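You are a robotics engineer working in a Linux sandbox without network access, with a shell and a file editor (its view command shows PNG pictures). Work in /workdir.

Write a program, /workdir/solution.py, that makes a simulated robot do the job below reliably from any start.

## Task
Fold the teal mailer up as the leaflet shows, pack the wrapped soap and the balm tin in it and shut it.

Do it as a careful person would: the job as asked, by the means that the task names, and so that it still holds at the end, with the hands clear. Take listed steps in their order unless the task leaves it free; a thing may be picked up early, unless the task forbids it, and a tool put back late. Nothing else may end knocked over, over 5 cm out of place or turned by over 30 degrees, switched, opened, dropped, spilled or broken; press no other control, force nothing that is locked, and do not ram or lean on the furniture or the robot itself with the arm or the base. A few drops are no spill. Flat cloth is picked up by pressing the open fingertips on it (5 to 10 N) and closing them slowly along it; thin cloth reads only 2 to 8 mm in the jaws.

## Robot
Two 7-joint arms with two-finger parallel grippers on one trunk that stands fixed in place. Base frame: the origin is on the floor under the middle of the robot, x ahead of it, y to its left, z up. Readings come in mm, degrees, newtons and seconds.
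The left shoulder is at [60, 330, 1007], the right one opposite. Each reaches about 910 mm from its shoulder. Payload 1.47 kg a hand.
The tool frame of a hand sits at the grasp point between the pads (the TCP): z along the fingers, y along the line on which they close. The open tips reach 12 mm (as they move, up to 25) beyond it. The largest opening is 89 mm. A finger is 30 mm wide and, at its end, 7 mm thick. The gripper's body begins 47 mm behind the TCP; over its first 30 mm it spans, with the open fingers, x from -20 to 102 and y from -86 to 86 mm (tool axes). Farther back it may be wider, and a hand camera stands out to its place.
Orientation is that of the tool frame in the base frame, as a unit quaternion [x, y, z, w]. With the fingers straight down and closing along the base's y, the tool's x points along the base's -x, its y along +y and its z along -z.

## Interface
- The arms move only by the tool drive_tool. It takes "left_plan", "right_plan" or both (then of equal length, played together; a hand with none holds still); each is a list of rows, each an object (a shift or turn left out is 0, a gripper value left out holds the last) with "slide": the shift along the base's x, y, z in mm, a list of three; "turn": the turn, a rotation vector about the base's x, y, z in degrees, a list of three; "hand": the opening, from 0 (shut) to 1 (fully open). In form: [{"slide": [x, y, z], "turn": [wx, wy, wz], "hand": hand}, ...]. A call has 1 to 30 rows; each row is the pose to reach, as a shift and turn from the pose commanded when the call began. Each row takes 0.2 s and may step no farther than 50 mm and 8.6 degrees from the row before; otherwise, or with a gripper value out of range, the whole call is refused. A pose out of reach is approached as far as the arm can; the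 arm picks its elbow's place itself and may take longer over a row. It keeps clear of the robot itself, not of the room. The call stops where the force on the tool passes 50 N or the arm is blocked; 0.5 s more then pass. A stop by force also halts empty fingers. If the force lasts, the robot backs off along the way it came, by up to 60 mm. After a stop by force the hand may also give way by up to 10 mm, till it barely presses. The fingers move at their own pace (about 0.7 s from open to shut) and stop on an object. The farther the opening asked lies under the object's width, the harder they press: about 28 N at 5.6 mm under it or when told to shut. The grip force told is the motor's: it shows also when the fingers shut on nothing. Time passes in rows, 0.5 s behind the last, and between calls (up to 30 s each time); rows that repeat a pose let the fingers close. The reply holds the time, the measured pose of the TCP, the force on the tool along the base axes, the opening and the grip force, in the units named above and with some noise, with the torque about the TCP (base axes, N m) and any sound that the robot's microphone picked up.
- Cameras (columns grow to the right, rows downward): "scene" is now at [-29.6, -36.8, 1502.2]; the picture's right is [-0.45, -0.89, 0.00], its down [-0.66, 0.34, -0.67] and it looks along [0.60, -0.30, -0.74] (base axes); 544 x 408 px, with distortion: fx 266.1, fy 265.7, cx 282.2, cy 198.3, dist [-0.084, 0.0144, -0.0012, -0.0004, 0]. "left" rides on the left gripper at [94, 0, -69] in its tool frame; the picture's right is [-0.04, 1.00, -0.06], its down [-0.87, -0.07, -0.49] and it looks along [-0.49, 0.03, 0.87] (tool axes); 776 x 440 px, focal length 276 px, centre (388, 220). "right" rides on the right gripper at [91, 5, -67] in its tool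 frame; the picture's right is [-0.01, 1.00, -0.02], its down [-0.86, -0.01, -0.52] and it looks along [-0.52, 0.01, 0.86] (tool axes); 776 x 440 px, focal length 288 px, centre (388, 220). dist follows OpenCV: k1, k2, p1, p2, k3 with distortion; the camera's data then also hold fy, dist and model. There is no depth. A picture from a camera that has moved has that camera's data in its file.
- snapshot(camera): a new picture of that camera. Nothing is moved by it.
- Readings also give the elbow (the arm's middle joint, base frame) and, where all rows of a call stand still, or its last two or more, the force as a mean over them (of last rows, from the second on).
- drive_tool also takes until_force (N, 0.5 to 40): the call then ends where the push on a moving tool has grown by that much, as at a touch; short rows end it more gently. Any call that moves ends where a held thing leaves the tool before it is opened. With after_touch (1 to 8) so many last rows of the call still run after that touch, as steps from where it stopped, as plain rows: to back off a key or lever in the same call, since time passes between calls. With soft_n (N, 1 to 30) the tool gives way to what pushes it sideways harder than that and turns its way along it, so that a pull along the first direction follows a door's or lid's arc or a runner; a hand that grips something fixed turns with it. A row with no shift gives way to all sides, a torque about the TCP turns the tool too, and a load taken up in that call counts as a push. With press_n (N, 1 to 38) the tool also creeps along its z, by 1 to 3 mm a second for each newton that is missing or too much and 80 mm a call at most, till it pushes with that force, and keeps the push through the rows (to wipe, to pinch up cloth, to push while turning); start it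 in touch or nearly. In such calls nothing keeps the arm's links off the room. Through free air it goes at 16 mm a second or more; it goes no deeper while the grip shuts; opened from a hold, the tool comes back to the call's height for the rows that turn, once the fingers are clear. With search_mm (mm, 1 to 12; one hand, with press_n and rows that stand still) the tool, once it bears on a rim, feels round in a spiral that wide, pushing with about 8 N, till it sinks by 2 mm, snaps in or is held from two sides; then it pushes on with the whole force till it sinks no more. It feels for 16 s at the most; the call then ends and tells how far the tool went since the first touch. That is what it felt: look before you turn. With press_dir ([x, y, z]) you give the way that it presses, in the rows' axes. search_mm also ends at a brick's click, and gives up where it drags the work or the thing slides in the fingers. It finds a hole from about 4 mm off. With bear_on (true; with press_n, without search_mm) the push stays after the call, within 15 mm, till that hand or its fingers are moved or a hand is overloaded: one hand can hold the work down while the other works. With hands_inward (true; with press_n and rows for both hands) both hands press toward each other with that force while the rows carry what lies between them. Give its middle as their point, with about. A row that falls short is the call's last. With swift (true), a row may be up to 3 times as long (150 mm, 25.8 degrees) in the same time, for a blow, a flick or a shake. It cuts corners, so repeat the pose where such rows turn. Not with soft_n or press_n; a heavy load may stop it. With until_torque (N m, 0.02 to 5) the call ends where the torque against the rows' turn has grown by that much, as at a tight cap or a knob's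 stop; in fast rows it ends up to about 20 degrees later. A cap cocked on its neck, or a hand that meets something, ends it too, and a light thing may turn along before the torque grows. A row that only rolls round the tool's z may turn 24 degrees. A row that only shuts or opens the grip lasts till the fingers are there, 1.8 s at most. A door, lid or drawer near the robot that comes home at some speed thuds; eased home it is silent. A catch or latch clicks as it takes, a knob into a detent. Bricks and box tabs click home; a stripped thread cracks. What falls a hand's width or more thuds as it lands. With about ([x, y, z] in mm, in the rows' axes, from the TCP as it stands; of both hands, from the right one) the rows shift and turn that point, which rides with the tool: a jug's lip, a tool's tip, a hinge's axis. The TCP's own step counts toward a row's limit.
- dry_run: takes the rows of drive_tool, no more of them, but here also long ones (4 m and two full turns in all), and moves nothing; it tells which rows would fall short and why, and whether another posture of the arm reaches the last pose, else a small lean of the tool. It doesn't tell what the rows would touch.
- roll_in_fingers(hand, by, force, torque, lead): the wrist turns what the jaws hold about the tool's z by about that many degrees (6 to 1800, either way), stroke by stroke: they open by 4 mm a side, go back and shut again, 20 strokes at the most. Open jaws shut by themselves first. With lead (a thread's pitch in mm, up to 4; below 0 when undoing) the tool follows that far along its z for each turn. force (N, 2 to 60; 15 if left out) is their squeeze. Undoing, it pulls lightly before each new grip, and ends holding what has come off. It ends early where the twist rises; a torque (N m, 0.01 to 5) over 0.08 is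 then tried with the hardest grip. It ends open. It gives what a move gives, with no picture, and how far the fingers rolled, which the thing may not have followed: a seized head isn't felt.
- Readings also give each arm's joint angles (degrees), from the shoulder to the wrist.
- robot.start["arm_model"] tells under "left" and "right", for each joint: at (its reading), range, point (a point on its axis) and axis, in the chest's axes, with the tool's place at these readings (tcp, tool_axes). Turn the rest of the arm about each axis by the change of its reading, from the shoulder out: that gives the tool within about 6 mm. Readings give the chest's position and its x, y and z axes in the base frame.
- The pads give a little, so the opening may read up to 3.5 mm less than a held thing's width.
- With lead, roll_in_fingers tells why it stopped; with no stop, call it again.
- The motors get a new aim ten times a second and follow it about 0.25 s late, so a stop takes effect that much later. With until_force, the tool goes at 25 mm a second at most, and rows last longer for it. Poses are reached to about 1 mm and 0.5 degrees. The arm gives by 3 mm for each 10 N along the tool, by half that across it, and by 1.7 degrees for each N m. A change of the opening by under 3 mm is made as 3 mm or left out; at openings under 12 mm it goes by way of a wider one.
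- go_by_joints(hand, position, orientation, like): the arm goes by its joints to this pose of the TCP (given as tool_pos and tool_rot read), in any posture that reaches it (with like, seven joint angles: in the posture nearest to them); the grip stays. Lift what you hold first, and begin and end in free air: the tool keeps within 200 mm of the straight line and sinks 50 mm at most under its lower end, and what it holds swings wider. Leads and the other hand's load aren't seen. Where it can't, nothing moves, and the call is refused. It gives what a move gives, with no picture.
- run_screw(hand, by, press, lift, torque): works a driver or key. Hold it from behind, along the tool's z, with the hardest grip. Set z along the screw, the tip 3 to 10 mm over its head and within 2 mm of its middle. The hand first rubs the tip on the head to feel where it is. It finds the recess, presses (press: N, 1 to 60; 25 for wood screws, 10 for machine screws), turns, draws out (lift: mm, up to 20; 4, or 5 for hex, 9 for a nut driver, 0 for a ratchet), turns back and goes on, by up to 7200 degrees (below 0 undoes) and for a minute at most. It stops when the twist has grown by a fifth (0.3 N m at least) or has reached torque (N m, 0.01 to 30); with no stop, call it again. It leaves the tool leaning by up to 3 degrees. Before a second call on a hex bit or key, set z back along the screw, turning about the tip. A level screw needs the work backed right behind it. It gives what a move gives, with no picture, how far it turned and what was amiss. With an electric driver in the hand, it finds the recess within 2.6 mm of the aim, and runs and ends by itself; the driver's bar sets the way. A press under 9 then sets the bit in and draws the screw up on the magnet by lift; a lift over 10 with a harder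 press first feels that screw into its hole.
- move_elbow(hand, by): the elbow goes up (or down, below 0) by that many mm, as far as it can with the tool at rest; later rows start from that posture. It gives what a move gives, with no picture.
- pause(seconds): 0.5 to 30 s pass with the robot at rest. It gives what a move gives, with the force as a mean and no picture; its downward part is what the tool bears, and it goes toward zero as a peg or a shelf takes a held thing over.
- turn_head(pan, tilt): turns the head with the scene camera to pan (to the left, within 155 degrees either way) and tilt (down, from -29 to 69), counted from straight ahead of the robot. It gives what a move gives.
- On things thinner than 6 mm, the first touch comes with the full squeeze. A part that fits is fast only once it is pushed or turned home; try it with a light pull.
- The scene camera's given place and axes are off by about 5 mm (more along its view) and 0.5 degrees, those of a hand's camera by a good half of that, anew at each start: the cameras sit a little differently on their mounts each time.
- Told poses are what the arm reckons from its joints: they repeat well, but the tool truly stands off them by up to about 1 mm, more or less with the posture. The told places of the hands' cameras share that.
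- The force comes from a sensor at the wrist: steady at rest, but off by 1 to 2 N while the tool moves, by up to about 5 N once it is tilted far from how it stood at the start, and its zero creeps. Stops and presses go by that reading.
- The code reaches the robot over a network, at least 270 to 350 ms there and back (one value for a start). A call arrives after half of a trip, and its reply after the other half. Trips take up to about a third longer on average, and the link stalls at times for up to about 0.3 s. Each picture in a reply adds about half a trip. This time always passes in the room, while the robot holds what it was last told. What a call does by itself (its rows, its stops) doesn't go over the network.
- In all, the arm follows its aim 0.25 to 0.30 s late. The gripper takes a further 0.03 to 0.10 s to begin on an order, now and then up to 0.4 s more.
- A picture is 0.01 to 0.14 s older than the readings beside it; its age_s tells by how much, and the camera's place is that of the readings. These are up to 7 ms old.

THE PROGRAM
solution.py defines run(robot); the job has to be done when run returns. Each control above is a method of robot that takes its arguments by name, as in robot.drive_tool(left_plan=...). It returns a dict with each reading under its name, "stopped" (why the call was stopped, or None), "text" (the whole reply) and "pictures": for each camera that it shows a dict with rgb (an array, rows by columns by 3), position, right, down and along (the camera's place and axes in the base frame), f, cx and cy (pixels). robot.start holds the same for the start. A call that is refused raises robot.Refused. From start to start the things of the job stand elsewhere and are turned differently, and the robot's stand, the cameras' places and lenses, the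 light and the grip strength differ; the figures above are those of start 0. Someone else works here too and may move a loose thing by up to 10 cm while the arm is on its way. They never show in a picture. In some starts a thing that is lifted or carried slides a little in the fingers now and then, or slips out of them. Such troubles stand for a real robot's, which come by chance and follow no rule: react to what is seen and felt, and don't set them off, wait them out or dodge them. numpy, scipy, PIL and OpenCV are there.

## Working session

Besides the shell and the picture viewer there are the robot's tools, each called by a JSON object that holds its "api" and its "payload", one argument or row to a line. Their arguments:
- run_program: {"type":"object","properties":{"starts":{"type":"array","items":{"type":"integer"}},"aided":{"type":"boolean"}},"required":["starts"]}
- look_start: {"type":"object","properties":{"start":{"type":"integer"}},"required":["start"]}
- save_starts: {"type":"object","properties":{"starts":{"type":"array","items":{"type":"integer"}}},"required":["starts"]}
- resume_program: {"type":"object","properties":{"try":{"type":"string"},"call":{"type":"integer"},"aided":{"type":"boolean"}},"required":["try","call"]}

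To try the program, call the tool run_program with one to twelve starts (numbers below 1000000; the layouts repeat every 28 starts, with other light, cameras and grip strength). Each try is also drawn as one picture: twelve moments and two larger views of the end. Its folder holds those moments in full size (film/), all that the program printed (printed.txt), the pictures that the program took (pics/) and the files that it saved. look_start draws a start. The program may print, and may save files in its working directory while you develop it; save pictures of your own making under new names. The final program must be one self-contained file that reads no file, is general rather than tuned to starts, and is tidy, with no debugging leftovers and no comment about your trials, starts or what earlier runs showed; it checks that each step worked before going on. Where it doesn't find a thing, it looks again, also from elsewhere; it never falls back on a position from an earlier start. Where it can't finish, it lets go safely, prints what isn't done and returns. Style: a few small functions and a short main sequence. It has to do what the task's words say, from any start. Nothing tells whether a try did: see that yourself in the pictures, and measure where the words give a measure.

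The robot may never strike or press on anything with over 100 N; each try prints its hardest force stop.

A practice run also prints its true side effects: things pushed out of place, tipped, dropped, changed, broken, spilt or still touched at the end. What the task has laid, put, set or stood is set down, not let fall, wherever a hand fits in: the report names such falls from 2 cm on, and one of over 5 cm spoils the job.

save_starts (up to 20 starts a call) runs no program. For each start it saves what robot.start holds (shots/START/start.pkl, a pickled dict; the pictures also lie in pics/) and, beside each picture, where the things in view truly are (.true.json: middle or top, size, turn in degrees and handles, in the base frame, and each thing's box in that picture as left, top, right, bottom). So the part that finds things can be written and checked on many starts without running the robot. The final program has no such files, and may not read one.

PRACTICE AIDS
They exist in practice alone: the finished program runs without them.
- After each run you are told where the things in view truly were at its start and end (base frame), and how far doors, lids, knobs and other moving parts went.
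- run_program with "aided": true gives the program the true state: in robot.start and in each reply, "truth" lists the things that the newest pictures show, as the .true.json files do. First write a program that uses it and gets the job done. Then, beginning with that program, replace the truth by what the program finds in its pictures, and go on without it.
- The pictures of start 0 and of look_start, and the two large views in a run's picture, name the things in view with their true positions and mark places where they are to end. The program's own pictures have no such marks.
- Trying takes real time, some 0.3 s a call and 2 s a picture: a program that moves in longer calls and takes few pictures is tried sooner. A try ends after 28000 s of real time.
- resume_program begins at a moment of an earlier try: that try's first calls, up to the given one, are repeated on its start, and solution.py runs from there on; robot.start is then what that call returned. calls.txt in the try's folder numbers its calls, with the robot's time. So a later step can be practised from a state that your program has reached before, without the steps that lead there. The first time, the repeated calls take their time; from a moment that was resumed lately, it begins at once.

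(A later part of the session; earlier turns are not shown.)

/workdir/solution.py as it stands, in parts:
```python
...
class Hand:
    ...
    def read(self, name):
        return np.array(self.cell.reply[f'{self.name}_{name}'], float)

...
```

{"api": "run_program", "payload": {
  "starts": [39,32,53,29,36,34],
  "aided": true
}}

```text
start 39: the program ran to its end; ended at 1079 s after 477 calls; force stops 0; side effects: none; picture: runs/088_start39/film.png
truly, at the start (base frame, mm): teal mailer middle [416.0, -54.0, 749.0], turned -61.0 degrees; wrapped soap middle [678.0, -199.0, 756.0], turned 153.0 degrees; teal mailer inside top [420.0, -52.0, 750.0], turned -61.0 degrees; balm tin middle [646.0, -386.0, 757.0], turned 66.0 degrees; teal mailer right front ear middle [398.0, -196.0, 749.0], turned to -0.0 degrees (shut 90.0, open 0.0); teal mailer back wall middle [492.0, -12.0, 749.0], turned to -0.0 degrees (shut 90.0, open 0.0); teal mailer front wall middle [341.0, -96.0, 749.0], turned to 0.0 degrees (shut 90.0, open 0.0); teal mailer left back ear middle [435.0, 87.0, 749.0], turned to 0.0 degrees (shut 90.0, open 0.0); teal mailer lid middle [565.0, 28.0, 749.0], turned to -0.0 degrees (shut 90.0, open 0.0); teal mailer left outer wall middle [357.0, 53.0, 749.0], turned to -0.0 degrees (shut 90.0, open 0.0); teal mailer left lid wing middle [516.0, 119.0, 749.0], turned to 0.0 degrees (shut 90.0, open 0.0); teal mailer right outer wall middle [476.0, -162.0, 749.0], turned to -0.0 degrees (shut 90.0, open 0.0); teal mailer right wall top middle [492.0, -191.0, 749.0], turned to 0.0 degrees (shut 90.0, open 0.0); teal mailer left wall top middle [341.0, 82.0, 749.0], turned to 0.0 degrees (shut 90.0, open 0.0); teal mailer right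 inner wall middle [508.0, -219.0, 749.0], turned to 0.0 degrees (shut 90.0, open 0.0); teal mailer right back ear middle [546.0, -114.0, 749.0], turned to 0.0 degrees (shut 90.0, open 0.0)
truly, at the end (base frame, mm): teal mailer right wall top middle [482.0, -117.0, 808.0], turned to 89.9 degrees (shut 90.0, open 0.0); teal mailer left wall top middle [497.0, 63.0, 808.0], turned to 91.6 degrees (shut 90.0, open 0.0); teal mailer right outer wall middle [482.0, -120.0, 778.0], turned to 89.5 degrees (shut 90.0, open 0.0); teal mailer right lid wing middle [484.0, -109.0, 784.0], turned to 89.0 degrees (shut 90.0, open 0.0); teal mailer left outer wall middle [498.0, 67.0, 778.0], turned to 89.5 degrees (shut 90.0, open 0.0); teal mailer left lid wing middle [498.0, 55.0, 784.0], turned to 89.0 degrees (shut 90.0, open 0.0); teal mailer left inner wall middle [497.0, 59.0, 779.0], turned to 87.7 degrees (shut 90.0, open 0.0); teal mailer lid middle [490.0, -27.0, 805.0], turned to 91.5 degrees (shut 90.0, open 0.0); teal mailer front wall middle [433.0, -22.0, 778.0], turned to 89.4 degrees (shut 90.0, open 0.0); scrap tin middle [351.0, 269.0, 762.0], turned -91.0 degrees; teal mailer back wall middle [546.0, -31.0, 778.0], turned to 90.9 degrees (shut 90.0, open 0.0); knurled top nut middle [380.0, 413.0, 884.0], turned -79.0 degrees; chrome handle middle [348.0, 406.0, 867.0], turned -79.0 degrees; chrome dome middle [380.0, 413.0, 841.0], turned -79.0 degrees; leaflet middle [853.0, -11.0, 880.0], turned -71.0 degrees
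truly, parts that move: teal mailer right front ear turns from 90 (shut) to 0 (open) degrees: -0 at the start, -5 to 131.9 on the way, 89.5 at the end; teal mailer back wall turns from 90 (shut) to 0 (open) degrees: -0 at the start, -0 to 92.2 on the way, 90.9 at the end; teal mailer front wall turns from 90 (shut) to 0 (open) degrees: 0 at the start, 0 to 137.2 on the way, 89.4 at the end; teal mailer left back ear turns from 90 (shut) to 0 (open) degrees: 0 at the start, -5.6 to 133.1 on the way, 89.5 at the end; teal mailer lid turns from 90 (shut) to 0 (open) degrees: -0 at the start, -5.4 to 91.5 on the way, 91.5 at the end; teal mailer left outer wall turns from 90 (shut) to 0 (open) degrees: -0 at the start, -0 to 94.9 on the way, 89.5 at the end; teal mailer left lid wing turns from 90 (shut) to 0 (open) degrees: 0 at the start, 0 to 130.4 on the way, 89 at the end; teal mailer right outer wall turns from 90 (shut) to 0 (open) degrees: -0 at the start, -0 to 93.9 on the way, 89.5 at the end
END ALL #477 bw=91 fw=89 lbe=90 lfe=90 liw=88 llw=89 low=90 lwt=92 l=92 rbe=90 rfe=90 riw=89 rlw=89 row=90 rwt=90 tf=88 D[1,0,1] -0

start 32: the program ran to its end; ended at 1095 s after 496 calls; force stops 0; side effects: none; picture: runs/088_start32/film.png
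truly, at the start (base frame, mm): teal mailer middle [526.0, -72.0, 733.0], turned 9.0 degrees; wrapped soap middle [498.0, -321.0, 742.0], turned -169.0 degrees; teal mailer inside top [525.0, -68.0, 735.0], turned 9.0 degrees; balm tin middle [343.0, -248.0, 741.0], turned -134.0 degrees; teal mailer back wall middle [512.0, 13.0, 733.0], turned to -0.0 degrees (shut 90.0, open 0.0); teal mailer lid middle [499.0, 96.0, 733.0], turned to -0.0 degrees (shut 90.0, open 0.0); teal mailer right back ear middle [626.0, 30.0, 733.0], turned to 0.0 degrees (shut 90.0, open 0.0); teal mailer right lid wing middle [601.0, 114.0, 733.0], turned to 0.0 degrees (shut 90.0, open 0.0); teal mailer left back ear middle [399.0, -7.0, 733.0], turned to 0.0 degrees (shut 90.0, open 0.0); teal mailer right outer wall middle [647.0, -53.0, 733.0], turned to -0.0 degrees (shut 90.0, open 0.0); teal mailer left lid wing middle [396.0, 81.0, 733.0], turned to 0.0 degrees (shut 90.0, open 0.0); teal mailer tuck flap middle [486.0, 176.0, 733.0], turned to -0.0 degrees (shut 90.0, open 0.0); teal mailer right wall top middle [680.0, -47.0, 733.0], turned to 0.0 degrees (shut 90.0, open 0.0); teal mailer left outer wall middle [404.0, -91.0, 733.0], turned to -0.0 degrees (shut 90.0, open 0.0); teal mailer left front ear middle [426.0, -174.0, 733.0], turned to -0.0 degrees (shut 90.0, open 0.0); teal mailer front wall middle [539.0, -157.0, 733.0], turned to 0.0 degrees (shut 90.0, open 0.0)
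truly, at the end (base frame, mm): teal mailer right wall top middle [476.0, -96.0, 793.0], turned to 90.2 degrees (shut 90.0, open 0.0); teal mailer left wall top middle [479.0, 85.0, 792.0], turned to 92.4 degrees (shut 90.0, open 0.0); teal mailer right outer wall middle [476.0, -99.0, 763.0], turned to 89.5 degrees (shut 90.0, open 0.0); teal mailer right lid wing middle [477.0, -88.0, 768.0], turned to 89.0 degrees (shut 90.0, open 0.0); teal mailer left outer wall middle [479.0, 88.0, 763.0], turned to 89.5 degrees (shut 90.0, open 0.0); teal mailer left lid wing middle [480.0, 77.0, 769.0], turned to 89.0 degrees (shut 90.0, open 0.0); teal mailer lid middle [478.0, -5.0, 790.0], turned to 91.5 degrees (shut 90.0, open 0.0); scrap tin middle [353.0, 290.0, 745.0], turned -108.0 degrees; teal mailer front wall middle [421.0, -4.0, 763.0], turned to 89.5 degrees (shut 90.0, open 0.0); teal mailer tuck flap middle [424.0, -4.0, 762.0], turned to 88.1 degrees (shut 90.0, open 0.0); teal mailer back wall middle [534.0, -6.0, 763.0], turned to 90.9 degrees (shut 90.0, open 0.0); knurled top nut middle [378.0, 448.0, 869.0], turned -83.0 degrees; chrome handle middle [346.0, 444.0, 852.0], turned -83.0 degrees; chrome dome middle [378.0, 448.0, 825.0], turned -83.0 degrees; leaflet middle [844.0, -21.0, 865.0], turned -78.0 degrees
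truly, parts that move: teal mailer back wall turns from 90 (shut) to 0 (open) degrees: -0 at the start, -0 to 92.4 on the way, 90.9 at the end; teal mailer lid turns from 90 (shut) to 0 (open) degrees: -0 at the start, -6.3 to 91.5 on the way, 91.5 at the end; teal mailer right back ear turns from 90 (shut) to 0 (open) degrees: 0 at the start, -5.4 to 127.4 on the way, 89.5 at the end; teal mailer right lid wing turns from 90 (shut) to 0 (open) degrees: 0 at the start, -1.8 to 129.6 on the way, 89 at the end; teal mailer left back ear turns from 90 (shut) to 0 (open) degrees: 0 at the start, -5.4 to 132.6 on the way, 89.5 at the end; teal mailer right outer wall turns from 90 (shut) to 0 (open) degrees: -0 at the start, -0 to 93.9 on the way, 89.5 at the end; teal mailer left lid wing turns from 90 (shut) to 0 (open) degrees: 0 at the start, 0 to 131.1 on the way, 89 at the end; teal mailer tuck flap turns from 90 (shut) to 0 (open) degrees: -0 at the start, -0 to 124.3 on the way, 88.1 at the end
END ALL #496 bw=91 fw=90 lbe=90 lfe=90 liw=87 llw=89 low=90 lwt=92 l=92 rbe=90 rfe=90 riw=89 rlw=89 row=90 rwt=90 tf=88 D[0,-1,0] -1

start 53: the program ran to its end; ended at 1184 s after 511 calls; force stops 0; side effects: none; picture: runs/088_start53/film.png
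truly, at the start (base frame, mm): teal mailer middle [426.0, -178.0, 734.0], turned -9.0 degrees; wrapped soap middle [329.0, -422.0, 742.0], turned -90.0 degrees; teal mailer inside top [427.0, -174.0, 736.0], turned -9.0 degrees; balm tin middle [429.0, -355.0, 742.0], turned 171.0 degrees; teal mailer left front ear middle [299.0, -242.0, 734.0], turned to -0.0 degrees (shut 90.0, open 0.0); teal mailer left back ear middle [327.0, -75.0, 734.0], turned to 0.0 degrees (shut 90.0, open 0.0); teal mailer back wall middle [441.0, -93.0, 734.0], turned to -0.0 degrees (shut 90.0, open 0.0); teal mailer left lid wing middle [352.0, 8.0, 734.0], turned to 0.0 degrees (shut 90.0, open 0.0); teal mailer lid middle [454.0, -9.0, 734.0], turned to -0.0 degrees (shut 90.0, open 0.0); teal mailer front wall middle [412.0, -262.0, 734.0], turned to 0.0 degrees (shut 90.0, open 0.0); teal mailer left outer wall middle [305.0, -157.0, 734.0], turned to -0.0 degrees (shut 90.0, open 0.0); teal mailer tuck flap middle [468.0, 70.0, 734.0], turned to -0.0 degrees (shut 90.0, open 0.0); teal mailer left wall top middle [273.0, -152.0, 734.0], turned to -0.0 degrees (shut 90.0, open 0.0); teal mailer right lid wing middle [557.0, -26.0, 734.0], turned to 0.0 degrees (shut 90.0, open 0.0); teal mailer left inner wall middle [241.0, -147.0, 734.0], turned to -0.0 degrees (shut 90.0, open 0.0); teal mailer right back ear middle [554.0, -113.0, 734.0], turned to 0.0 degrees (shut 90.0, open 0.0)
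truly, at the end (base frame, mm): teal mailer right wall top middle [531.0, -215.0, 794.0], turned to 88.7 degrees (shut 90.0, open 0.0); teal mailer left wall top middle [558.0, -36.0, 793.0], turned to 90.5 degrees (shut 90.0, open 0.0); teal mailer right outer wall middle [530.0, -218.0, 764.0], turned to 89.5 degrees (shut 90.0, open 0.0); teal mailer right lid wing middle [532.0, -207.0, 769.0], turned to 89.0 degrees (shut 90.0, open 0.0); teal mailer left outer wall middle [558.0, -33.0, 764.0], turned to 89.5 degrees (shut 90.0, open 0.0); teal mailer left lid wing middle [557.0, -44.0, 770.0], turned to 89.0 degrees (shut 90.0, open 0.0); teal mailer lid middle [545.0, -126.0, 791.0], turned to 91.5 degrees (shut 90.0, open 0.0); teal mailer front wall middle [488.0, -117.0, 764.0], turned to 89.5 degrees (shut 90.0, open 0.0); scrap tin middle [443.0, 174.0, 747.0], turned -113.0 degrees; teal mailer tuck flap middle [491.0, -117.0, 763.0], turned to 88.1 degrees (shut 90.0, open 0.0); teal mailer back wall middle [600.0, -134.0, 764.0], turned to 90.9 degrees (shut 90.0, open 0.0); knurled top nut middle [487.0, 332.0, 870.0], turned -97.0 degrees; chrome handle middle [454.0, 336.0, 853.0], turned -97.0 degrees; chrome dome middle [487.0, 332.0, 826.0], turned -97.0 degrees; leaflet middle [807.0, -229.0, 866.0], turned -94.0 degrees
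truly, parts that move: teal mailer left front ear turns from 90 (shut) to 0 (open) degrees: -0 at the start, -8.2 to 136.5 on the way, 89.5 at the end; teal mailer left back ear turns from 90 (shut) to 0 (open) degrees: 0 at the start, -5.7 to 133.9 on the way, 89.5 at the end; teal mailer back wall turns from 90 (shut) to 0 (open) degrees: -0 at the start, -0 to 91.7 on the way, 90.9 at the end; teal mailer left lid wing turns from 90 (shut) to 0 (open) degrees: 0 at the start, 0 to 132.4 on the way, 89 at the end; teal mailer lid turns from 90 (shut) to 0 (open) degrees: -0 at the start, -5.4 to 91.5 on the way, 91.5 at the end; teal mailer front wall turns from 90 (shut) to 0 (open) degrees: 0 at the start, 0 to 138.8 on the way, 89.5 at the end; teal mailer left outer wall turns from 90 (shut) to 0 (open) degrees: -0 at the start, -0 to 94.1 on the way, 89.5 at the end; teal mailer tuck flap turns from 90 (shut) to 0 (open) degrees: -0 at the start, -0 to 126.8 on the way, 88.1 at the end
END ALL #511 bw=91 fw=90 lbe=90 lfe=90 liw=89 llw=89 low=90 lwt=90 l=92 rbe=90 rfe=90 riw=91 rlw=89 row=90 rwt=89 tf=88 D[-1,-1,0] -1

start 29: the program ran to its end; ended at 1127 s after 483 calls; force stops 0; side effects: none; picture: runs/088_start29/film.png
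truly, at the start (base frame, mm): teal mailer middle [590.0, -203.0, 746.0], turned -38.0 degrees; wrapped soap middle [683.0, -433.0, 755.0], turned -142.0 degrees; teal mailer inside top [592.0, -199.0, 748.0], turned -38.0 degrees; balm tin middle [419.0, -312.0, 753.0], turned -85.0 degrees; teal mailer left inner wall middle [442.0, -86.0, 746.0], turned to 0.0 degrees (shut 90.0, open 0.0); teal mailer left wall top middle [468.0, -106.0, 746.0], turned to 0.0 degrees (shut 90.0, open 0.0); teal mailer front wall middle [537.0, -270.0, 746.0], turned to 0.0 degrees (shut 90.0, open 0.0); teal mailer left outer wall middle [493.0, -126.0, 746.0], turned to -0.0 degrees (shut 90.0, open 0.0); scrap tin middle [408.0, 132.0, 759.0], turned -77.0 degrees; teal mailer right front ear middle [628.0, -340.0, 746.0], turned to -0.0 degrees (shut 90.0, open 0.0); teal mailer left back ear middle [552.0, -65.0, 746.0], turned to 0.0 degrees (shut 90.0, open 0.0); teal mailer left front ear middle [447.0, -198.0, 746.0], turned to -0.0 degrees (shut 90.0, open 0.0); teal mailer left lid wing middle [615.0, -4.0, 746.0], turned to 0.0 degrees (shut 90.0, open 0.0); teal mailer right outer wall middle [686.0, -279.0, 746.0], turned to -0.0 degrees (shut 90.0, open 0.0); teal mailer right wall top middle [712.0, -299.0, 746.0], turned to 0.0 degrees (shut 90.0, open 0.0); knurled top nut middle [476.0, 339.0, 881.0], turned -84.0 degrees
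truly, at the end (base frame, mm): teal mailer right wall top middle [532.0, -229.0, 805.0], turned to 88.2 degrees (shut 90.0, open 0.0); teal mailer left wall top middle [574.0, -54.0, 805.0], turned to 90.4 degrees (shut 90.0, open 0.0); teal mailer right outer wall middle [531.0, -233.0, 776.0], turned to 89.5 degrees (shut 90.0, open 0.0); teal mailer right lid wing middle [534.0, -222.0, 781.0], turned to 89.0 degrees (shut 90.0, open 0.0); teal mailer left outer wall middle [575.0, -51.0, 776.0], turned to 89.5 degrees (shut 90.0, open 0.0); teal mailer left lid wing middle [573.0, -62.0, 781.0], turned to 89.0 degrees (shut 90.0, open 0.0); teal mailer left inner wall middle [573.0, -58.0, 776.0], turned to 89.0 degrees (shut 90.0, open 0.0); teal mailer lid middle [553.0, -142.0, 803.0], turned to 91.5 degrees (shut 90.0, open 0.0); teal mailer front wall middle [498.0, -128.0, 775.0], turned to 89.5 degrees (shut 90.0, open 0.0); scrap tin middle [408.0, 132.0, 759.0], turned -77.0 degrees; teal mailer back wall middle [607.0, -155.0, 776.0], turned to 90.9 degrees (shut 90.0, open 0.0); knurled top nut middle [476.0, 339.0, 881.0], turned -84.0 degrees; chrome handle middle [444.0, 335.0, 865.0], turned -84.0 degrees; chrome dome middle [476.0, 339.0, 838.0], turned -84.0 degrees
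truly, parts that move: teal mailer left inner wall turns from 90 (shut) to 0 (open) degrees: 0 at the start, 0 to 108.7 on the way, 89 at the end; teal mailer left wall top turns from 90 (shut) to 0 (open) degrees: 0 at the start, -0.3 to 98.9 on the way, 90.4 at the end; teal mailer front wall turns from 90 (shut) to 0 (open) degrees: 0 at the start, 0 to 136.1 on the way, 89.5 at the end; teal mailer left outer wall turns from 90 (shut) to 0 (open) degrees: -0 at the start, -0 to 94.5 on the way, 89.5 at the end; teal mailer right front ear turns from 90 (shut) to 0 (open) degrees: -0 at the start, -3.1 to 131.5 on the way, 89.5 at the end; teal mailer left back ear turns from 90 (shut) to 0 (open) degrees: 0 at the start, -5.2 to 133.3 on the way, 89.5 at the end; teal mailer left front ear turns from 90 (shut) to 0 (open) degrees: -0 at the start, -3.1 to 136.1 on the way, 89.5 at the end; teal mailer left lid wing turns from 90 (shut) to 0 (open) degrees: 0 at the start, 0 to 130.6 on the way, 89 at the end
END ALL #483 bw=91 fw=90 lbe=90 lfe=90 liw=89 llw=89 low=90 lwt=90 l=92 rbe=90 rfe=90 riw=91 rlw=89 row=90 rwt=88 tf=88 D[0,0,0] -1

start 36: the program ran to its end; ended at 1083 s after 455 calls; force stops 0; side effects: none; picture: runs/088_start36/film.png
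truly, at the start (base frame, mm): teal mailer middle [453.0, -254.0, 748.0], turned -112.0 degrees; wrapped soap middle [553.0, -550.0, 756.0], turned -98.0 degrees; teal mailer inside top [457.0, -255.0, 750.0], turned -112.0 degrees; balm tin middle [446.0, -587.0, 756.0], turned 76.0 degrees; scrap tin middle [391.0, 16.0, 761.0], turned -36.0 degrees; teal mailer left inner wall middle [523.0, -79.0, 748.0], turned to 0.0 degrees (shut 90.0, open 0.0); teal mailer left wall top middle [511.0, -109.0, 748.0], turned to 0.0 degrees (shut 90.0, open 0.0); teal mailer left front ear middle [417.0, -116.0, 748.0], turned to -0.0 degrees (shut 90.0, open 0.0); knurled top nut middle [421.0, 252.0, 884.0], turned -83.0 degrees; teal mailer right inner wall middle [384.0, -428.0, 748.0], turned to 0.0 degrees (shut 90.0, open 0.0); teal mailer left outer wall middle [499.0, -139.0, 748.0], turned to -0.0 degrees (shut 90.0, open 0.0); teal mailer right wall top middle [396.0, -398.0, 748.0], turned to 0.0 degrees (shut 90.0, open 0.0); chrome handle middle [389.0, 247.0, 867.0], turned -83.0 degrees; teal mailer right back ear middle [490.0, -392.0, 748.0], turned to 0.0 degrees (shut 90.0, open 0.0); teal mailer right outer wall middle [408.0, -368.0, 748.0], turned to -0.0 degrees (shut 90.0, open 0.0); chrome dome middle [421.0, 252.0, 840.0], turned -83.0 degrees
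truly, at the end (base frame, mm): teal mailer right wall top middle [544.0, -248.0, 808.0], turned to 89.4 degrees (shut 90.0, open 0.0); teal mailer left wall top middle [576.0, -70.0, 807.0], turned to 92.3 degrees (shut 90.0, open 0.0); teal mailer right outer wall middle [544.0, -251.0, 778.0], turned to 89.5 degrees (shut 90.0, open 0.0); teal mailer left outer wall middle [577.0, -67.0, 778.0], turned to 89.5 degrees (shut 90.0, open 0.0); teal mailer right lid wing middle [546.0, -240.0, 783.0], turned to 89.0 degrees (shut 90.0, open 0.0); teal mailer left lid wing middle [576.0, -78.0, 784.0], turned to 89.0 degrees (shut 90.0, open 0.0); teal mailer right inner wall middle [545.0, -244.0, 779.0], turned to 89.9 degrees (shut 90.0, open 0.0); teal mailer left inner wall middle [576.0, -74.0, 778.0], turned to 87.0 degrees (shut 90.0, open 0.0); teal mailer lid middle [561.0, -159.0, 805.0], turned to 91.5 degrees (shut 90.0, open 0.0); teal mailer front wall middle [504.0, -149.0, 778.0], turned to 89.4 degrees (shut 90.0, open 0.0); teal mailer tuck flap middle [507.0, -149.0, 777.0], turned to 88.1 degrees (shut 90.0, open 0.0); scrap tin middle [391.0, 16.0, 761.0], turned -36.0 degrees; teal mailer back wall middle [615.0, -169.0, 778.0], turned to 90.9 degrees (shut 90.0, open 0.0); knurled top nut middle [421.0, 252.0, 884.0], turned -83.0 degrees; chrome handle middle [389.0, 247.0, 867.0], turned -83.0 degrees; chrome dome middle [421.0, 252.0, 840.0], turned -83.0 degrees
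truly, parts that move: teal mailer left inner wall turns from 90 (shut) to 0 (open) degrees: 0 at the start, 0 to 107.8 on the way, 87 at the end; teal mailer left wall top turns from 90 (shut) to 0 (open) degrees: 0 at the start, -0.3 to 99.5 on the way, 92.3 at the end; teal mailer left front ear turns from 90 (shut) to 0 (open) degrees: -0 at the start, -7.4 to 134.8 on the way, 89.5 at the end; teal mailer right inner wall turns from 90 (shut) to 0 (open) degrees: 0 at the start, 0 to 108.6 on the way, 89.9 at the end; teal mailer left outer wall turns from 90 (shut) to 0 (open) degrees: -0 at the start, -0 to 94.3 on the way, 89.5 at the end; teal mailer right wall top turns from 90 (shut) to 0 (open) degrees: 0 at the start, 0 to 99.2 on the way, 89.4 at the end; teal mailer right back ear turns from 90 (shut) to 0 (open) degrees: 0 at the start, -5.5 to 126.8 on the way, 89.5 at the end; teal mailer right outer wall turns from 90 (shut) to 0 (open) degrees: -0 at the start, -0 to 93.3 on the way, 89.5 at the end
END ALL #455 bw=91 fw=89 lbe=90 lfe=90 liw=87 llw=89 low=90 lwt=92 l=92 rbe=90 rfe=90 riw=90 rlw=89 row=90 rwt=89 tf=88 D[0,-1,-1] 0

start 34: the program ran to its end; ended at 1046 s after 469 calls; force stops 0; side effects: none; picture: runs/088_start34/film.png
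truly, at the start (base frame, mm): teal mailer middle [417.0, -155.0, 736.0], turned -122.0 degrees; wrapped soap middle [411.0, -508.0, 744.0], turned -30.0 degrees; teal mailer inside top [421.0, -157.0, 738.0], turned -122.0 degrees; balm tin middle [587.0, -507.0, 744.0], turned 9.0 degrees; teal mailer left wall top middle [499.0, -23.0, 736.0], turned to 0.0 degrees (shut 90.0, open 0.0); teal mailer left outer wall middle [482.0, -51.0, 736.0], turned to -0.0 degrees (shut 90.0, open 0.0); teal mailer left inner wall middle [516.0, 5.0, 736.0], turned to 0.0 degrees (shut 90.0, open 0.0); teal mailer left front ear middle [405.0, -13.0, 736.0], turned to -0.0 degrees (shut 90.0, open 0.0); teal mailer left back ear middle [550.0, -102.0, 736.0], turned to 0.0 degrees (shut 90.0, open 0.0); scrap tin middle [362.0, 105.0, 749.0], turned -105.0 degrees; teal mailer front wall middle [344.0, -111.0, 736.0], turned to 0.0 degrees (shut 90.0, open 0.0); knurled top nut middle [431.0, 294.0, 872.0], turned -85.0 degrees; teal mailer back wall middle [491.0, -200.0, 736.0], turned to -0.0 degrees (shut 90.0, open 0.0); chrome handle middle [399.0, 292.0, 855.0], turned -85.0 degrees; teal mailer left lid wing middle [617.0, -157.0, 736.0], turned to 0.0 degrees (shut 90.0, open 0.0); chrome dome middle [431.0, 294.0, 828.0], turned -85.0 degrees
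truly, at the end (base frame, mm): teal mailer right wall top middle [536.0, -235.0, 795.0], turned to 90.9 degrees (shut 90.0, open 0.0); teal mailer left wall top middle [572.0, -58.0, 795.0], turned to 92.2 degrees (shut 90.0, open 0.0); teal mailer right outer wall middle [535.0, -238.0, 766.0], turned to 89.5 degrees (shut 90.0, open 0.0); teal mailer right lid wing middle [538.0, -228.0, 771.0], turned to 89.0 degrees (shut 90.0, open 0.0); teal mailer left outer wall middle [573.0, -55.0, 766.0], turned to 89.5 degrees (shut 90.0, open 0.0); teal mailer left lid wing middle [572.0, -66.0, 772.0], turned to 89.0 degrees (shut 90.0, open 0.0); teal mailer left inner wall middle [572.0, -62.0, 766.0], turned to 87.1 degrees (shut 90.0, open 0.0); teal mailer lid middle [555.0, -147.0, 793.0], turned to 91.5 degrees (shut 90.0, open 0.0); teal mailer front wall middle [498.0, -135.0, 766.0], turned to 89.4 degrees (shut 90.0, open 0.0); teal mailer back wall middle [609.0, -158.0, 766.0], turned to 90.9 degrees (shut 90.0, open 0.0); scrap tin middle [362.0, 105.0, 749.0], turned -105.0 degrees; knurled top nut middle [431.0, 294.0, 872.0], turned -85.0 degrees; chrome handle middle [399.0, 292.0, 855.0], turned -85.0 degrees; chrome dome middle [431.0, 294.0, 828.0], turned -85.0 degrees; leaflet middle [828.0, -70.0, 868.0], turned -85.0 degrees
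truly, parts that move: teal mailer left wall top turns from 90 (shut) to 0 (open) degrees: 0 at the start, -0.3 to 98.5 on the way, 92.2 at the end; teal mailer left outer wall turns from 90 (shut) to 0 (open) degrees: -0 at the start, -0 to 94.7 on the way, 89.5 at the end; teal mailer left inner wall turns from 90 (shut) to 0 (open) degrees: 0 at the start, 0 to 109.2 on the way, 87.1 at the end; teal mailer left front ear turns from 90 (shut) to 0 (open) degrees: -0 at the start, -5 to 134.9 on the way, 89.5 at the end; teal mailer left back ear turns from 90 (shut) to 0 (open) degrees: 0 at the start, -5.1 to 133.2 on the way, 89.5 at the end; teal mailer front wall turns from 90 (shut) to 0 (open) degrees: 0 at the start, 0 to 137.2 on the way, 89.4 at the end; teal mailer back wall turns from 90 (shut) to 0 (open) degrees: -0 at the start, -0 to 91.3 on the way, 90.9 at the end; teal mailer left lid wing turns from 90 (shut) to 0 (open) degrees: 0 at the start, 0 to 130.3 on the way, 89 at the end
END ALL #469 bw=91 fw=89 lbe=90 lfe=90 liw=87 llw=89 low=90 lwt=92 l=92 rbe=90 rfe=90 riw=88 rlw=89 row=90 rwt=91 tf=88 D[1,0,0] -1
```

```bash
cd /workdir; sed -n '345,430p' dev/f5_fold.py; cat mk.py
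```

```text
    worker.go(at(0, 119), step=2)
    worker.go(*[at(a, 118) for a in range(2, 107, 2)])
    cell.wait(6)
    worker.go(*[at(a, 125) for a in range(100, 39, -10)], at(45, 158), step=25)
    worker.park()
    cell.look((('outer', side), (49, 25, 0)), (('top', side), (17,)), (('inner', side), (1,)))
    return cell.mailer['outer', side] > 35


def at_side_wall(hand, x, z, opening):
    return hand.at(x, -8 - z * sin(4), z, FORWARD - max(0, x - 125) / 8, (0, -4), opening)


def stand_outer_wall(hand):
    """Pushes the outer wall upright with the back of a finger: by the flap's edge, or by the bend if it is curled."""
    length, overlap, opening = (60, 6, 45) if hand.side in hand.cell.curled else (121, 15, 0)
    first = np.clip(hand.cell.mailer['outer', hand.side] - 8, 15, 35)
    arc = [(HALF_LENGTH + max(14, opening / 2 + 9) + length * cos(a), length * sin(a) - overlap) for a in np.linspace(first, 85, 14)]
    hand.go(*[at_side_wall(hand, arc[0][0] + 36, z, opening) for z in (140, arc[0][1] + 6)])
    hand.sync()
    hand.go(*[at_side_wall(hand, x, z, opening) for x, z in arc], step=8)


def roll_inner_wall(hand, holder):
    """Tips the inner wall over the ears with the same finger, then pinches it down against them."""
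    at = partial(at_side_wall, hand)

    def on_inner_wall(angle):
        top = min(90, 0.65 * angle)
        return (HALF_LENGTH - 7 * sin(top) - 38 * sin(angle) + THICK / 2 * cos(angle),
                61 + 7 * cos(top) + 38 * cos(angle) + THICK / 2 * sin(angle))

    if hand.side in hand.cell.curled:
        hand.go(*[at(x + 29, z, 45) for x, z in ((92, 59), (87, 62), (78, 61), (60, 58))], step=2)
    else:
        hand.go(*[at(125, 106, 45)] * 3, *[at(x + 29, z, 45) for x, z in map(on_inner_wall, range(0, 91, 15))], step=5)
    hand.cell.curled.add(hand.side)
    closing = [at((x + 97) / 2, z, 97 - x) for x, z in map(on_inner_wall, range(105, 151, 15))]
    hand.go(*closing[:2], step=4)
    rock_walls(holder)
    hand.go(*closing[2:], step=4)
    if hand.force()[2] < 9:
        hand.go(at(82, 10, 31), at(84, 10, 24), at(86, 10, 17), at(88, 10, 10), *[at(89, 10, 0)] * 3, step=3)
    if not 7 < hand.read('opening') < 14:
        hand.grip(hand.read('opening') + 25)
        raise Failed('the inner wall does not lie against the ears')
    hand.go(*[at(89.5, 12, 12.5)] * 3)
    rock_walls(holder)
    hand.go(*[at(89.5, 12, 26)] * 3, at(89.5, 75, 26))
    hand.go(*[at(87, 75, 0)] * 3, at(87, 70, 0))


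def lock_side(cell, side, other_done):
    """Rolls the inner wall in and presses on its top till the tabs click into the floor."""
    holder, worker = cell.hands[-side], cell.hands[side]
    clear_hands(cell)
    holder.park(FORWARD if other_done else OUTWARD)
    worker.park(FORWARD)
    if side in cell.curled:
        for panel, angle in (('top', 52), ('inner', 61)):
            cell.mailer.expect((panel, side), angle, 8)
    cell.look((('outer', side), (50, 30, 90)))
    if other_done:
        hold_wall(holder, -8, 25)
    else:
        hold_upright(holder)
    cell.look((('outer', side), (45, 25, 90)))
    stand_outer_wall(worker)
    cell.clicks = 0
    roll_inner_wall(worker, holder)
    if worker.touch(14):
        worker.stay(6, press_n=5, press_dir=DOWN, bear_on=True)
        for rise in (0, -3, 2):
            if cell.clicks < 2:
                rock_walls(holder, rise)
        worker.stay(6, press_n=16, press_dir=DOWN)
    worker.park()
    if cell.clicks < 2:
        return False
    for panel in ('front', 'back', *[(name, side) for name in ('front ear', 'back ear', 'outer', 'top', 'inner')]):
        cell.mailer.expect(panel, 90, 0.01)
    return True
# usage: mk.py [final] [last=N] [strict=0] [from=RUN:STEP]
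import sys,glob,pickle,zlib,base64
o=dict(a.split('=') for a in sys.argv[1:] if '=' in a)
s=''.join(open(f).read() for f in sorted(glob.glob('/workdir/dev/f[1-8]_*.py')))
if 'final' not in sys.argv:
    saved=''
    if 'from' in o:
        r,i=o['from'].split(':'); f=glob.glob(f'/workdir/runs/{r}*/step{i}.pkl')[0]; b=open(f,'rb').read()
        saved=base64.b64encode(zlib.compress(b)).decode(); print('resume',f.split('/')[-2],'call',pickle.loads(b)['calls'])
    s+=open('/workdir/dev/f9_debug.py').read()+f"LAST={o.get('last',99)}; STRICT={o.get('strict',1)}; SAVED={saved!r}\n"
    if 'exp' in o: s+=open(o['exp']).read()
compile(s,'solution','exec'); open('/workdir/solution.py','w').write(s); print(s.count('\n'),'lines')
```

```bash
cd /workdir && python3 mk.py final && grep -n -i -E "truth|open\(|pickle|log\(|start [0-9]|trial|debug" solution.py; python3 -m pyflakes solution.py 2>&1 | head; awk 'length>125' solution.py | wc -l; python3 - <<'E'
import ast,re
s=open('/workdir/solution.py').read(); t=ast.parse(s)
for n in ast.walk(t):
    if isinstance(n,(ast.FunctionDef,ast.ClassDef)) and len(re.findall(r'\b'+n.name+r'\b',s))<2: print('unused',n.name)
for n in t.body:
    if isinstance(n,ast.Assign):
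        for x in ast.walk(n.targets[0]):
            if isinstance(x,ast.Name) and len(re.findall(r'\b'+x.id+r'\b',s))<2: print('unused',x.id)
print(sorted([(n.end_lineno-n.lineno+1,n.name) for n in ast.walk(t) if isinstance(n,ast.FunctionDef)])[-6:])
E
```

```text
1630 lines
160:        self.hue = np.log(np.dstack([green / red, blue / red]))
408:    shade = np.log(view.at(view.rgb, mailer.state, spots) + 20)
python3.13: No module named pyflakes
3
unused __getitem__
[(25, 'fold_tuck'), (25, 'fold_wing'), (26, 'drive'), (27, 'roll_inner_wall'), (30, 'lock_side'), (31, 'slide_costs')]
```

{"api": "run_program", "payload": {
  "starts": [101,102,103,104,105,106,107,108,109,110]
}}

```text
start 101: the program ran to its end; ended at 1097 s after 482 calls; force stops 0; side effects: none; picture: runs/089_start101/film.png
truly, at the start (base frame, mm): teal mailer middle [422.0, -265.0, 736.0], turned -107.0 degrees; wrapped soap middle [402.0, -581.0, 744.0], turned -55.0 degrees; teal mailer inside top [425.0, -266.0, 737.0], turned -107.0 degrees; balm tin middle [501.0, -508.0, 743.0], turned -176.0 degrees; knurled top nut middle [518.0, 195.0, 871.0], turned -98.0 degrees; chrome handle middle [486.0, 200.0, 854.0], turned -98.0 degrees; teal mailer left inner wall middle [478.0, -85.0, 736.0], turned to 0.0 degrees (shut 90.0, open 0.0); teal mailer right front ear middle [307.0, -349.0, 736.0], turned to -0.0 degrees (shut 90.0, open 0.0); chrome dome middle [518.0, 195.0, 828.0], turned -98.0 degrees; teal mailer left wall top middle [468.0, -116.0, 736.0], turned to 0.0 degrees (shut 90.0, open 0.0); scrap tin middle [416.0, 69.0, 749.0], turned -48.0 degrees; teal mailer right inner wall middle [365.0, -444.0, 736.0], turned to 0.0 degrees (shut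 90.0, open 0.0); teal mailer right wall top middle [375.0, -414.0, 736.0], turned to 0.0 degrees (shut 90.0, open 0.0); teal mailer right outer wall middle [385.0, -382.0, 736.0], turned to -0.0 degrees (shut 90.0, open 0.0); teal mailer left outer wall middle [458.0, -147.0, 736.0], turned to -0.0 degrees (shut 90.0, open 0.0); teal mailer left back ear middle [537.0, -180.0, 736.0], turned to 0.0 degrees (shut 90.0, open 0.0)
truly, at the end (base frame, mm): teal mailer right wall top middle [545.0, -250.0, 795.0], turned to 88.5 degrees (shut 90.0, open 0.0); teal mailer left wall top middle [588.0, -75.0, 795.0], turned to 89.9 degrees (shut 90.0, open 0.0); teal mailer right outer wall middle [544.0, -253.0, 766.0], turned to 89.5 degrees (shut 90.0, open 0.0); teal mailer right lid wing middle [547.0, -242.0, 771.0], turned to 89.0 degrees (shut 90.0, open 0.0); teal mailer left outer wall middle [589.0, -71.0, 766.0], turned to 89.5 degrees (shut 90.0, open 0.0); knurled top nut middle [518.0, 195.0, 871.0], turned -98.0 degrees; teal mailer left lid wing middle [587.0, -82.0, 771.0], turned to 89.0 degrees (shut 90.0, open 0.0); teal mailer left inner wall middle [587.0, -78.0, 766.0], turned to 89.4 degrees (shut 90.0, open 0.0); chrome handle middle [486.0, 200.0, 854.0], turned -98.0 degrees; chrome dome middle [518.0, 195.0, 828.0], turned -98.0 degrees; teal mailer lid middle [567.0, -162.0, 793.0], turned to 91.5 degrees (shut 90.0, open 0.0); teal mailer front wall middle [511.0, -148.0, 765.0], turned to 89.5 degrees (shut 90.0, open 0.0); scrap tin middle [416.0, 69.0, 749.0], turned -48.0 degrees; teal mailer back wall middle [621.0, -176.0, 766.0], turned to 90.9 degrees (shut 90.0, open 0.0); leaflet middle [855.0, -414.0, 867.0], turned -99.0 degrees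; worn cartridge middle [468.0, 353.0, 781.0], turned -58.0 degrees
truly, parts that move: teal mailer left inner wall turns from 90 (shut) to 0 (open) degrees: 0 at the start, 0 to 108.7 on the way, 89.4 at the end; teal mailer right front ear turns from 90 (shut) to 0 (open) degrees: -0 at the start, -6.8 to 133 on the way, 89.5 at the end; teal mailer left wall top turns from 90 (shut) to 0 (open) degrees: 0 at the start, -0.3 to 99.4 on the way, 89.9 at the end; teal mailer right inner wall turns from 90 (shut) to 0 (open) degrees: 0 at the start, -0.2 to 107.4 on the way, 90.8 at the end; teal mailer right wall top turns from 90 (shut) to 0 (open) degrees: 0 at the start, -0.3 to 98.9 on the way, 88.5 at the end; teal mailer right outer wall turns from 90 (shut) to 0 (open) degrees: -0 at the start, -0 to 94.3 on the way, 89.5 at the end; teal mailer left outer wall turns from 90 (shut) to 0 (open) degrees: -0 at the start, -0 to 94.8 on the way, 89.5 at the end; teal mailer left back ear turns from 90 (shut) to 0 (open) degrees: 0 at the start, -2.9 to 133.2 on the way, 89.5 at the end
fold_ears: the left hand has no grip on the ears
The mailer is folded, packed and shut.

start 102: the program ran to its end; ended at 1050 s after 468 calls; force stops 0; side effects: none; picture: runs/089_start102/film.png
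truly, at the start (base frame, mm): teal mailer middle [542.0, -187.0, 749.0], turned -115.0 degrees; wrapped soap middle [390.0, -528.0, 757.0], turned 14.0 degrees; teal mailer inside top [546.0, -189.0, 751.0], turned -115.0 degrees; balm tin middle [584.0, -447.0, 757.0], turned -13.0 degrees; teal mailer left front ear middle [514.0, -47.0, 749.0], turned to -0.0 degrees (shut 90.0, open 0.0); scrap tin middle [421.0, 49.0, 761.0], turned -72.0 degrees; teal mailer front wall middle [464.0, -151.0, 749.0], turned to 0.0 degrees (shut 90.0, open 0.0); teal mailer left outer wall middle [594.0, -76.0, 749.0], turned to -0.0 degrees (shut 90.0, open 0.0); teal mailer left wall top middle [608.0, -46.0, 749.0], turned to 0.0 degrees (shut 90.0, open 0.0); teal mailer left inner wall middle [622.0, -17.0, 749.0], turned to 0.0 degrees (shut 90.0, open 0.0); teal mailer right inner wall middle [462.0, -357.0, 749.0], turned to 0.0 degrees (shut 90.0, open 0.0); teal mailer right wall top middle [476.0, -328.0, 749.0], turned to 0.0 degrees (shut 90.0, open 0.0); teal mailer right front ear middle [417.0, -255.0, 749.0], turned to -0.0 degrees (shut 90.0, open 0.0); teal mailer left back ear middle [667.0, -119.0, 749.0], turned to 0.0 degrees (shut 90.0, open 0.0); knurled top nut middle [506.0, 271.0, 884.0], turned -90.0 degrees; chrome handle middle [473.0, 271.0, 868.0], turned -90.0 degrees
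truly, at the end (base frame, mm): teal mailer right wall top middle [538.0, -252.0, 808.0], turned to 90.6 degrees (shut 90.0, open 0.0); teal mailer left wall top middle [579.0, -76.0, 808.0], turned to 92.1 degrees (shut 90.0, open 0.0); teal mailer right outer wall middle [538.0, -255.0, 779.0], turned to 89.5 degrees (shut 90.0, open 0.0); teal mailer right lid wing middle [541.0, -244.0, 784.0], turned to 89.0 degrees (shut 90.0, open 0.0); teal mailer left outer wall middle [580.0, -73.0, 779.0], turned to 89.5 degrees (shut 90.0, open 0.0); teal mailer left lid wing middle [578.0, -84.0, 784.0], turned to 89.0 degrees (shut 90.0, open 0.0); teal mailer lid middle [559.0, -164.0, 806.0], turned to 91.5 degrees (shut 90.0, open 0.0); scrap tin middle [421.0, 49.0, 761.0], turned -72.0 degrees; teal mailer front wall middle [503.0, -151.0, 779.0], turned to 89.4 degrees (shut 90.0, open 0.0); teal mailer back wall middle [613.0, -176.0, 779.0], turned to 90.9 degrees (shut 90.0, open 0.0); knurled top nut middle [506.0, 271.0, 884.0], turned -90.0 degrees; chrome handle middle [473.0, 271.0, 868.0], turned -90.0 degrees; chrome dome middle [506.0, 271.0, 841.0], turned -90.0 degrees; leaflet middle [920.0, -232.0, 881.0], turned -89.0 degrees
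truly, parts that move: teal mailer left front ear turns from 90 (shut) to 0 (open) degrees: -0 at the start, -4.6 to 137.5 on the way, 89.5 at the end; teal mailer front wall turns from 90 (shut) to 0 (open) degrees: 0 at the start, 0 to 137 on the way, 89.4 at the end; teal mailer left outer wall turns from 90 (shut) to 0 (open) degrees: -0 at the start, -0 to 94.1 on the way, 89.5 at the end; teal mailer left wall top turns from 90 (shut) to 0 (open) degrees: 0 at the start, -0.3 to 99.4 on the way, 92.1 at the end; teal mailer left inner wall turns from 90 (shut) to 0 (open) degrees: 0 at the start, 0 to 109.1 on the way, 87.2 at the end; teal mailer right inner wall turns from 90 (shut) to 0 (open) degrees: 0 at the start, 0 to 108.5 on the way, 88.7 at the end; teal mailer right wall top turns from 90 (shut) to 0 (open) degrees: 0 at the start, 0 to 99.5 on the way, 90.6 at the end; teal mailer right front ear turns from 90 (shut) to 0 (open) degrees: -0 at the start, -4.6 to 133.9 on the way, 89.5 at the end
The mailer is folded, packed and shut.

start 103: the program ran to its end; ended at 1152 s after 496 calls; force stops 0; side effects: none; picture: runs/089_start103/film.png
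truly, at the start (base frame, mm): teal mailer middle [498.0, -192.0, 737.0], turned 165.0 degrees; wrapped soap middle [504.0, -565.0, 745.0], turned 164.0 degrees; teal mailer inside top [497.0, -196.0, 739.0], turned 165.0 degrees; balm tin middle [644.0, -545.0, 744.0], turned 26.0 degrees; teal mailer tuck flap middle [432.0, -434.0, 737.0], turned to -0.0 degrees (shut 90.0, open 0.0); teal mailer right front ear middle [410.0, -80.0, 737.0], turned to -0.0 degrees (shut 90.0, open 0.0); teal mailer front wall middle [521.0, -109.0, 737.0], turned to 0.0 degrees (shut 90.0, open 0.0); teal mailer right lid wing middle [353.0, -330.0, 737.0], turned to 0.0 degrees (shut 90.0, open 0.0); scrap tin middle [454.0, 66.0, 750.0], turned -45.0 degrees; teal mailer lid middle [454.0, -356.0, 737.0], turned to -0.0 degrees (shut 90.0, open 0.0); teal mailer right outer wall middle [380.0, -159.0, 737.0], turned to -0.0 degrees (shut 90.0, open 0.0); teal mailer right wall top middle [348.0, -151.0, 737.0], turned to -0.0 degrees (shut 90.0, open 0.0); teal mailer right inner wall middle [317.0, -142.0, 737.0], turned to -0.0 degrees (shut 90.0, open 0.0); teal mailer left front ear middle [631.0, -140.0, 737.0], turned to -0.0 degrees (shut 90.0, open 0.0); teal mailer left lid wing middle [553.0, -384.0, 737.0], turned to 0.0 degrees (shut 90.0, open 0.0); teal mailer right back ear middle [365.0, -243.0, 737.0], turned to 0.0 degrees (shut 90.0, open 0.0)
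truly, at the end (base frame, mm): teal mailer right wall top middle [543.0, -250.0, 796.0], turned to 89.0 degrees (shut 90.0, open 0.0); teal mailer left wall top middle [581.0, -74.0, 796.0], turned to 91.4 degrees (shut 90.0, open 0.0); teal mailer right outer wall middle [543.0, -253.0, 767.0], turned to 89.5 degrees (shut 90.0, open 0.0); teal mailer right lid wing middle [546.0, -243.0, 772.0], turned to 89.0 degrees (shut 90.0, open 0.0); teal mailer left outer wall middle [581.0, -70.0, 767.0], turned to 89.5 degrees (shut 90.0, open 0.0); teal mailer left lid wing middle [580.0, -81.0, 772.0], turned to 89.0 degrees (shut 90.0, open 0.0); scrap tin middle [454.0, 66.0, 750.0], turned -45.0 degrees; teal mailer lid middle [563.0, -162.0, 794.0], turned to 91.5 degrees (shut 90.0, open 0.0); teal mailer front wall middle [506.0, -150.0, 766.0], turned to 89.5 degrees (shut 90.0, open 0.0); teal mailer back wall middle [617.0, -173.0, 767.0], turned to 90.9 degrees (shut 90.0, open 0.0); knurled top nut middle [454.0, 257.0, 872.0], turned -82.0 degrees; chrome handle middle [422.0, 253.0, 856.0], turned -82.0 degrees; chrome dome middle [454.0, 257.0, 829.0], turned -82.0 degrees; leaflet middle [871.0, -85.0, 868.0], turned -75.0 degrees
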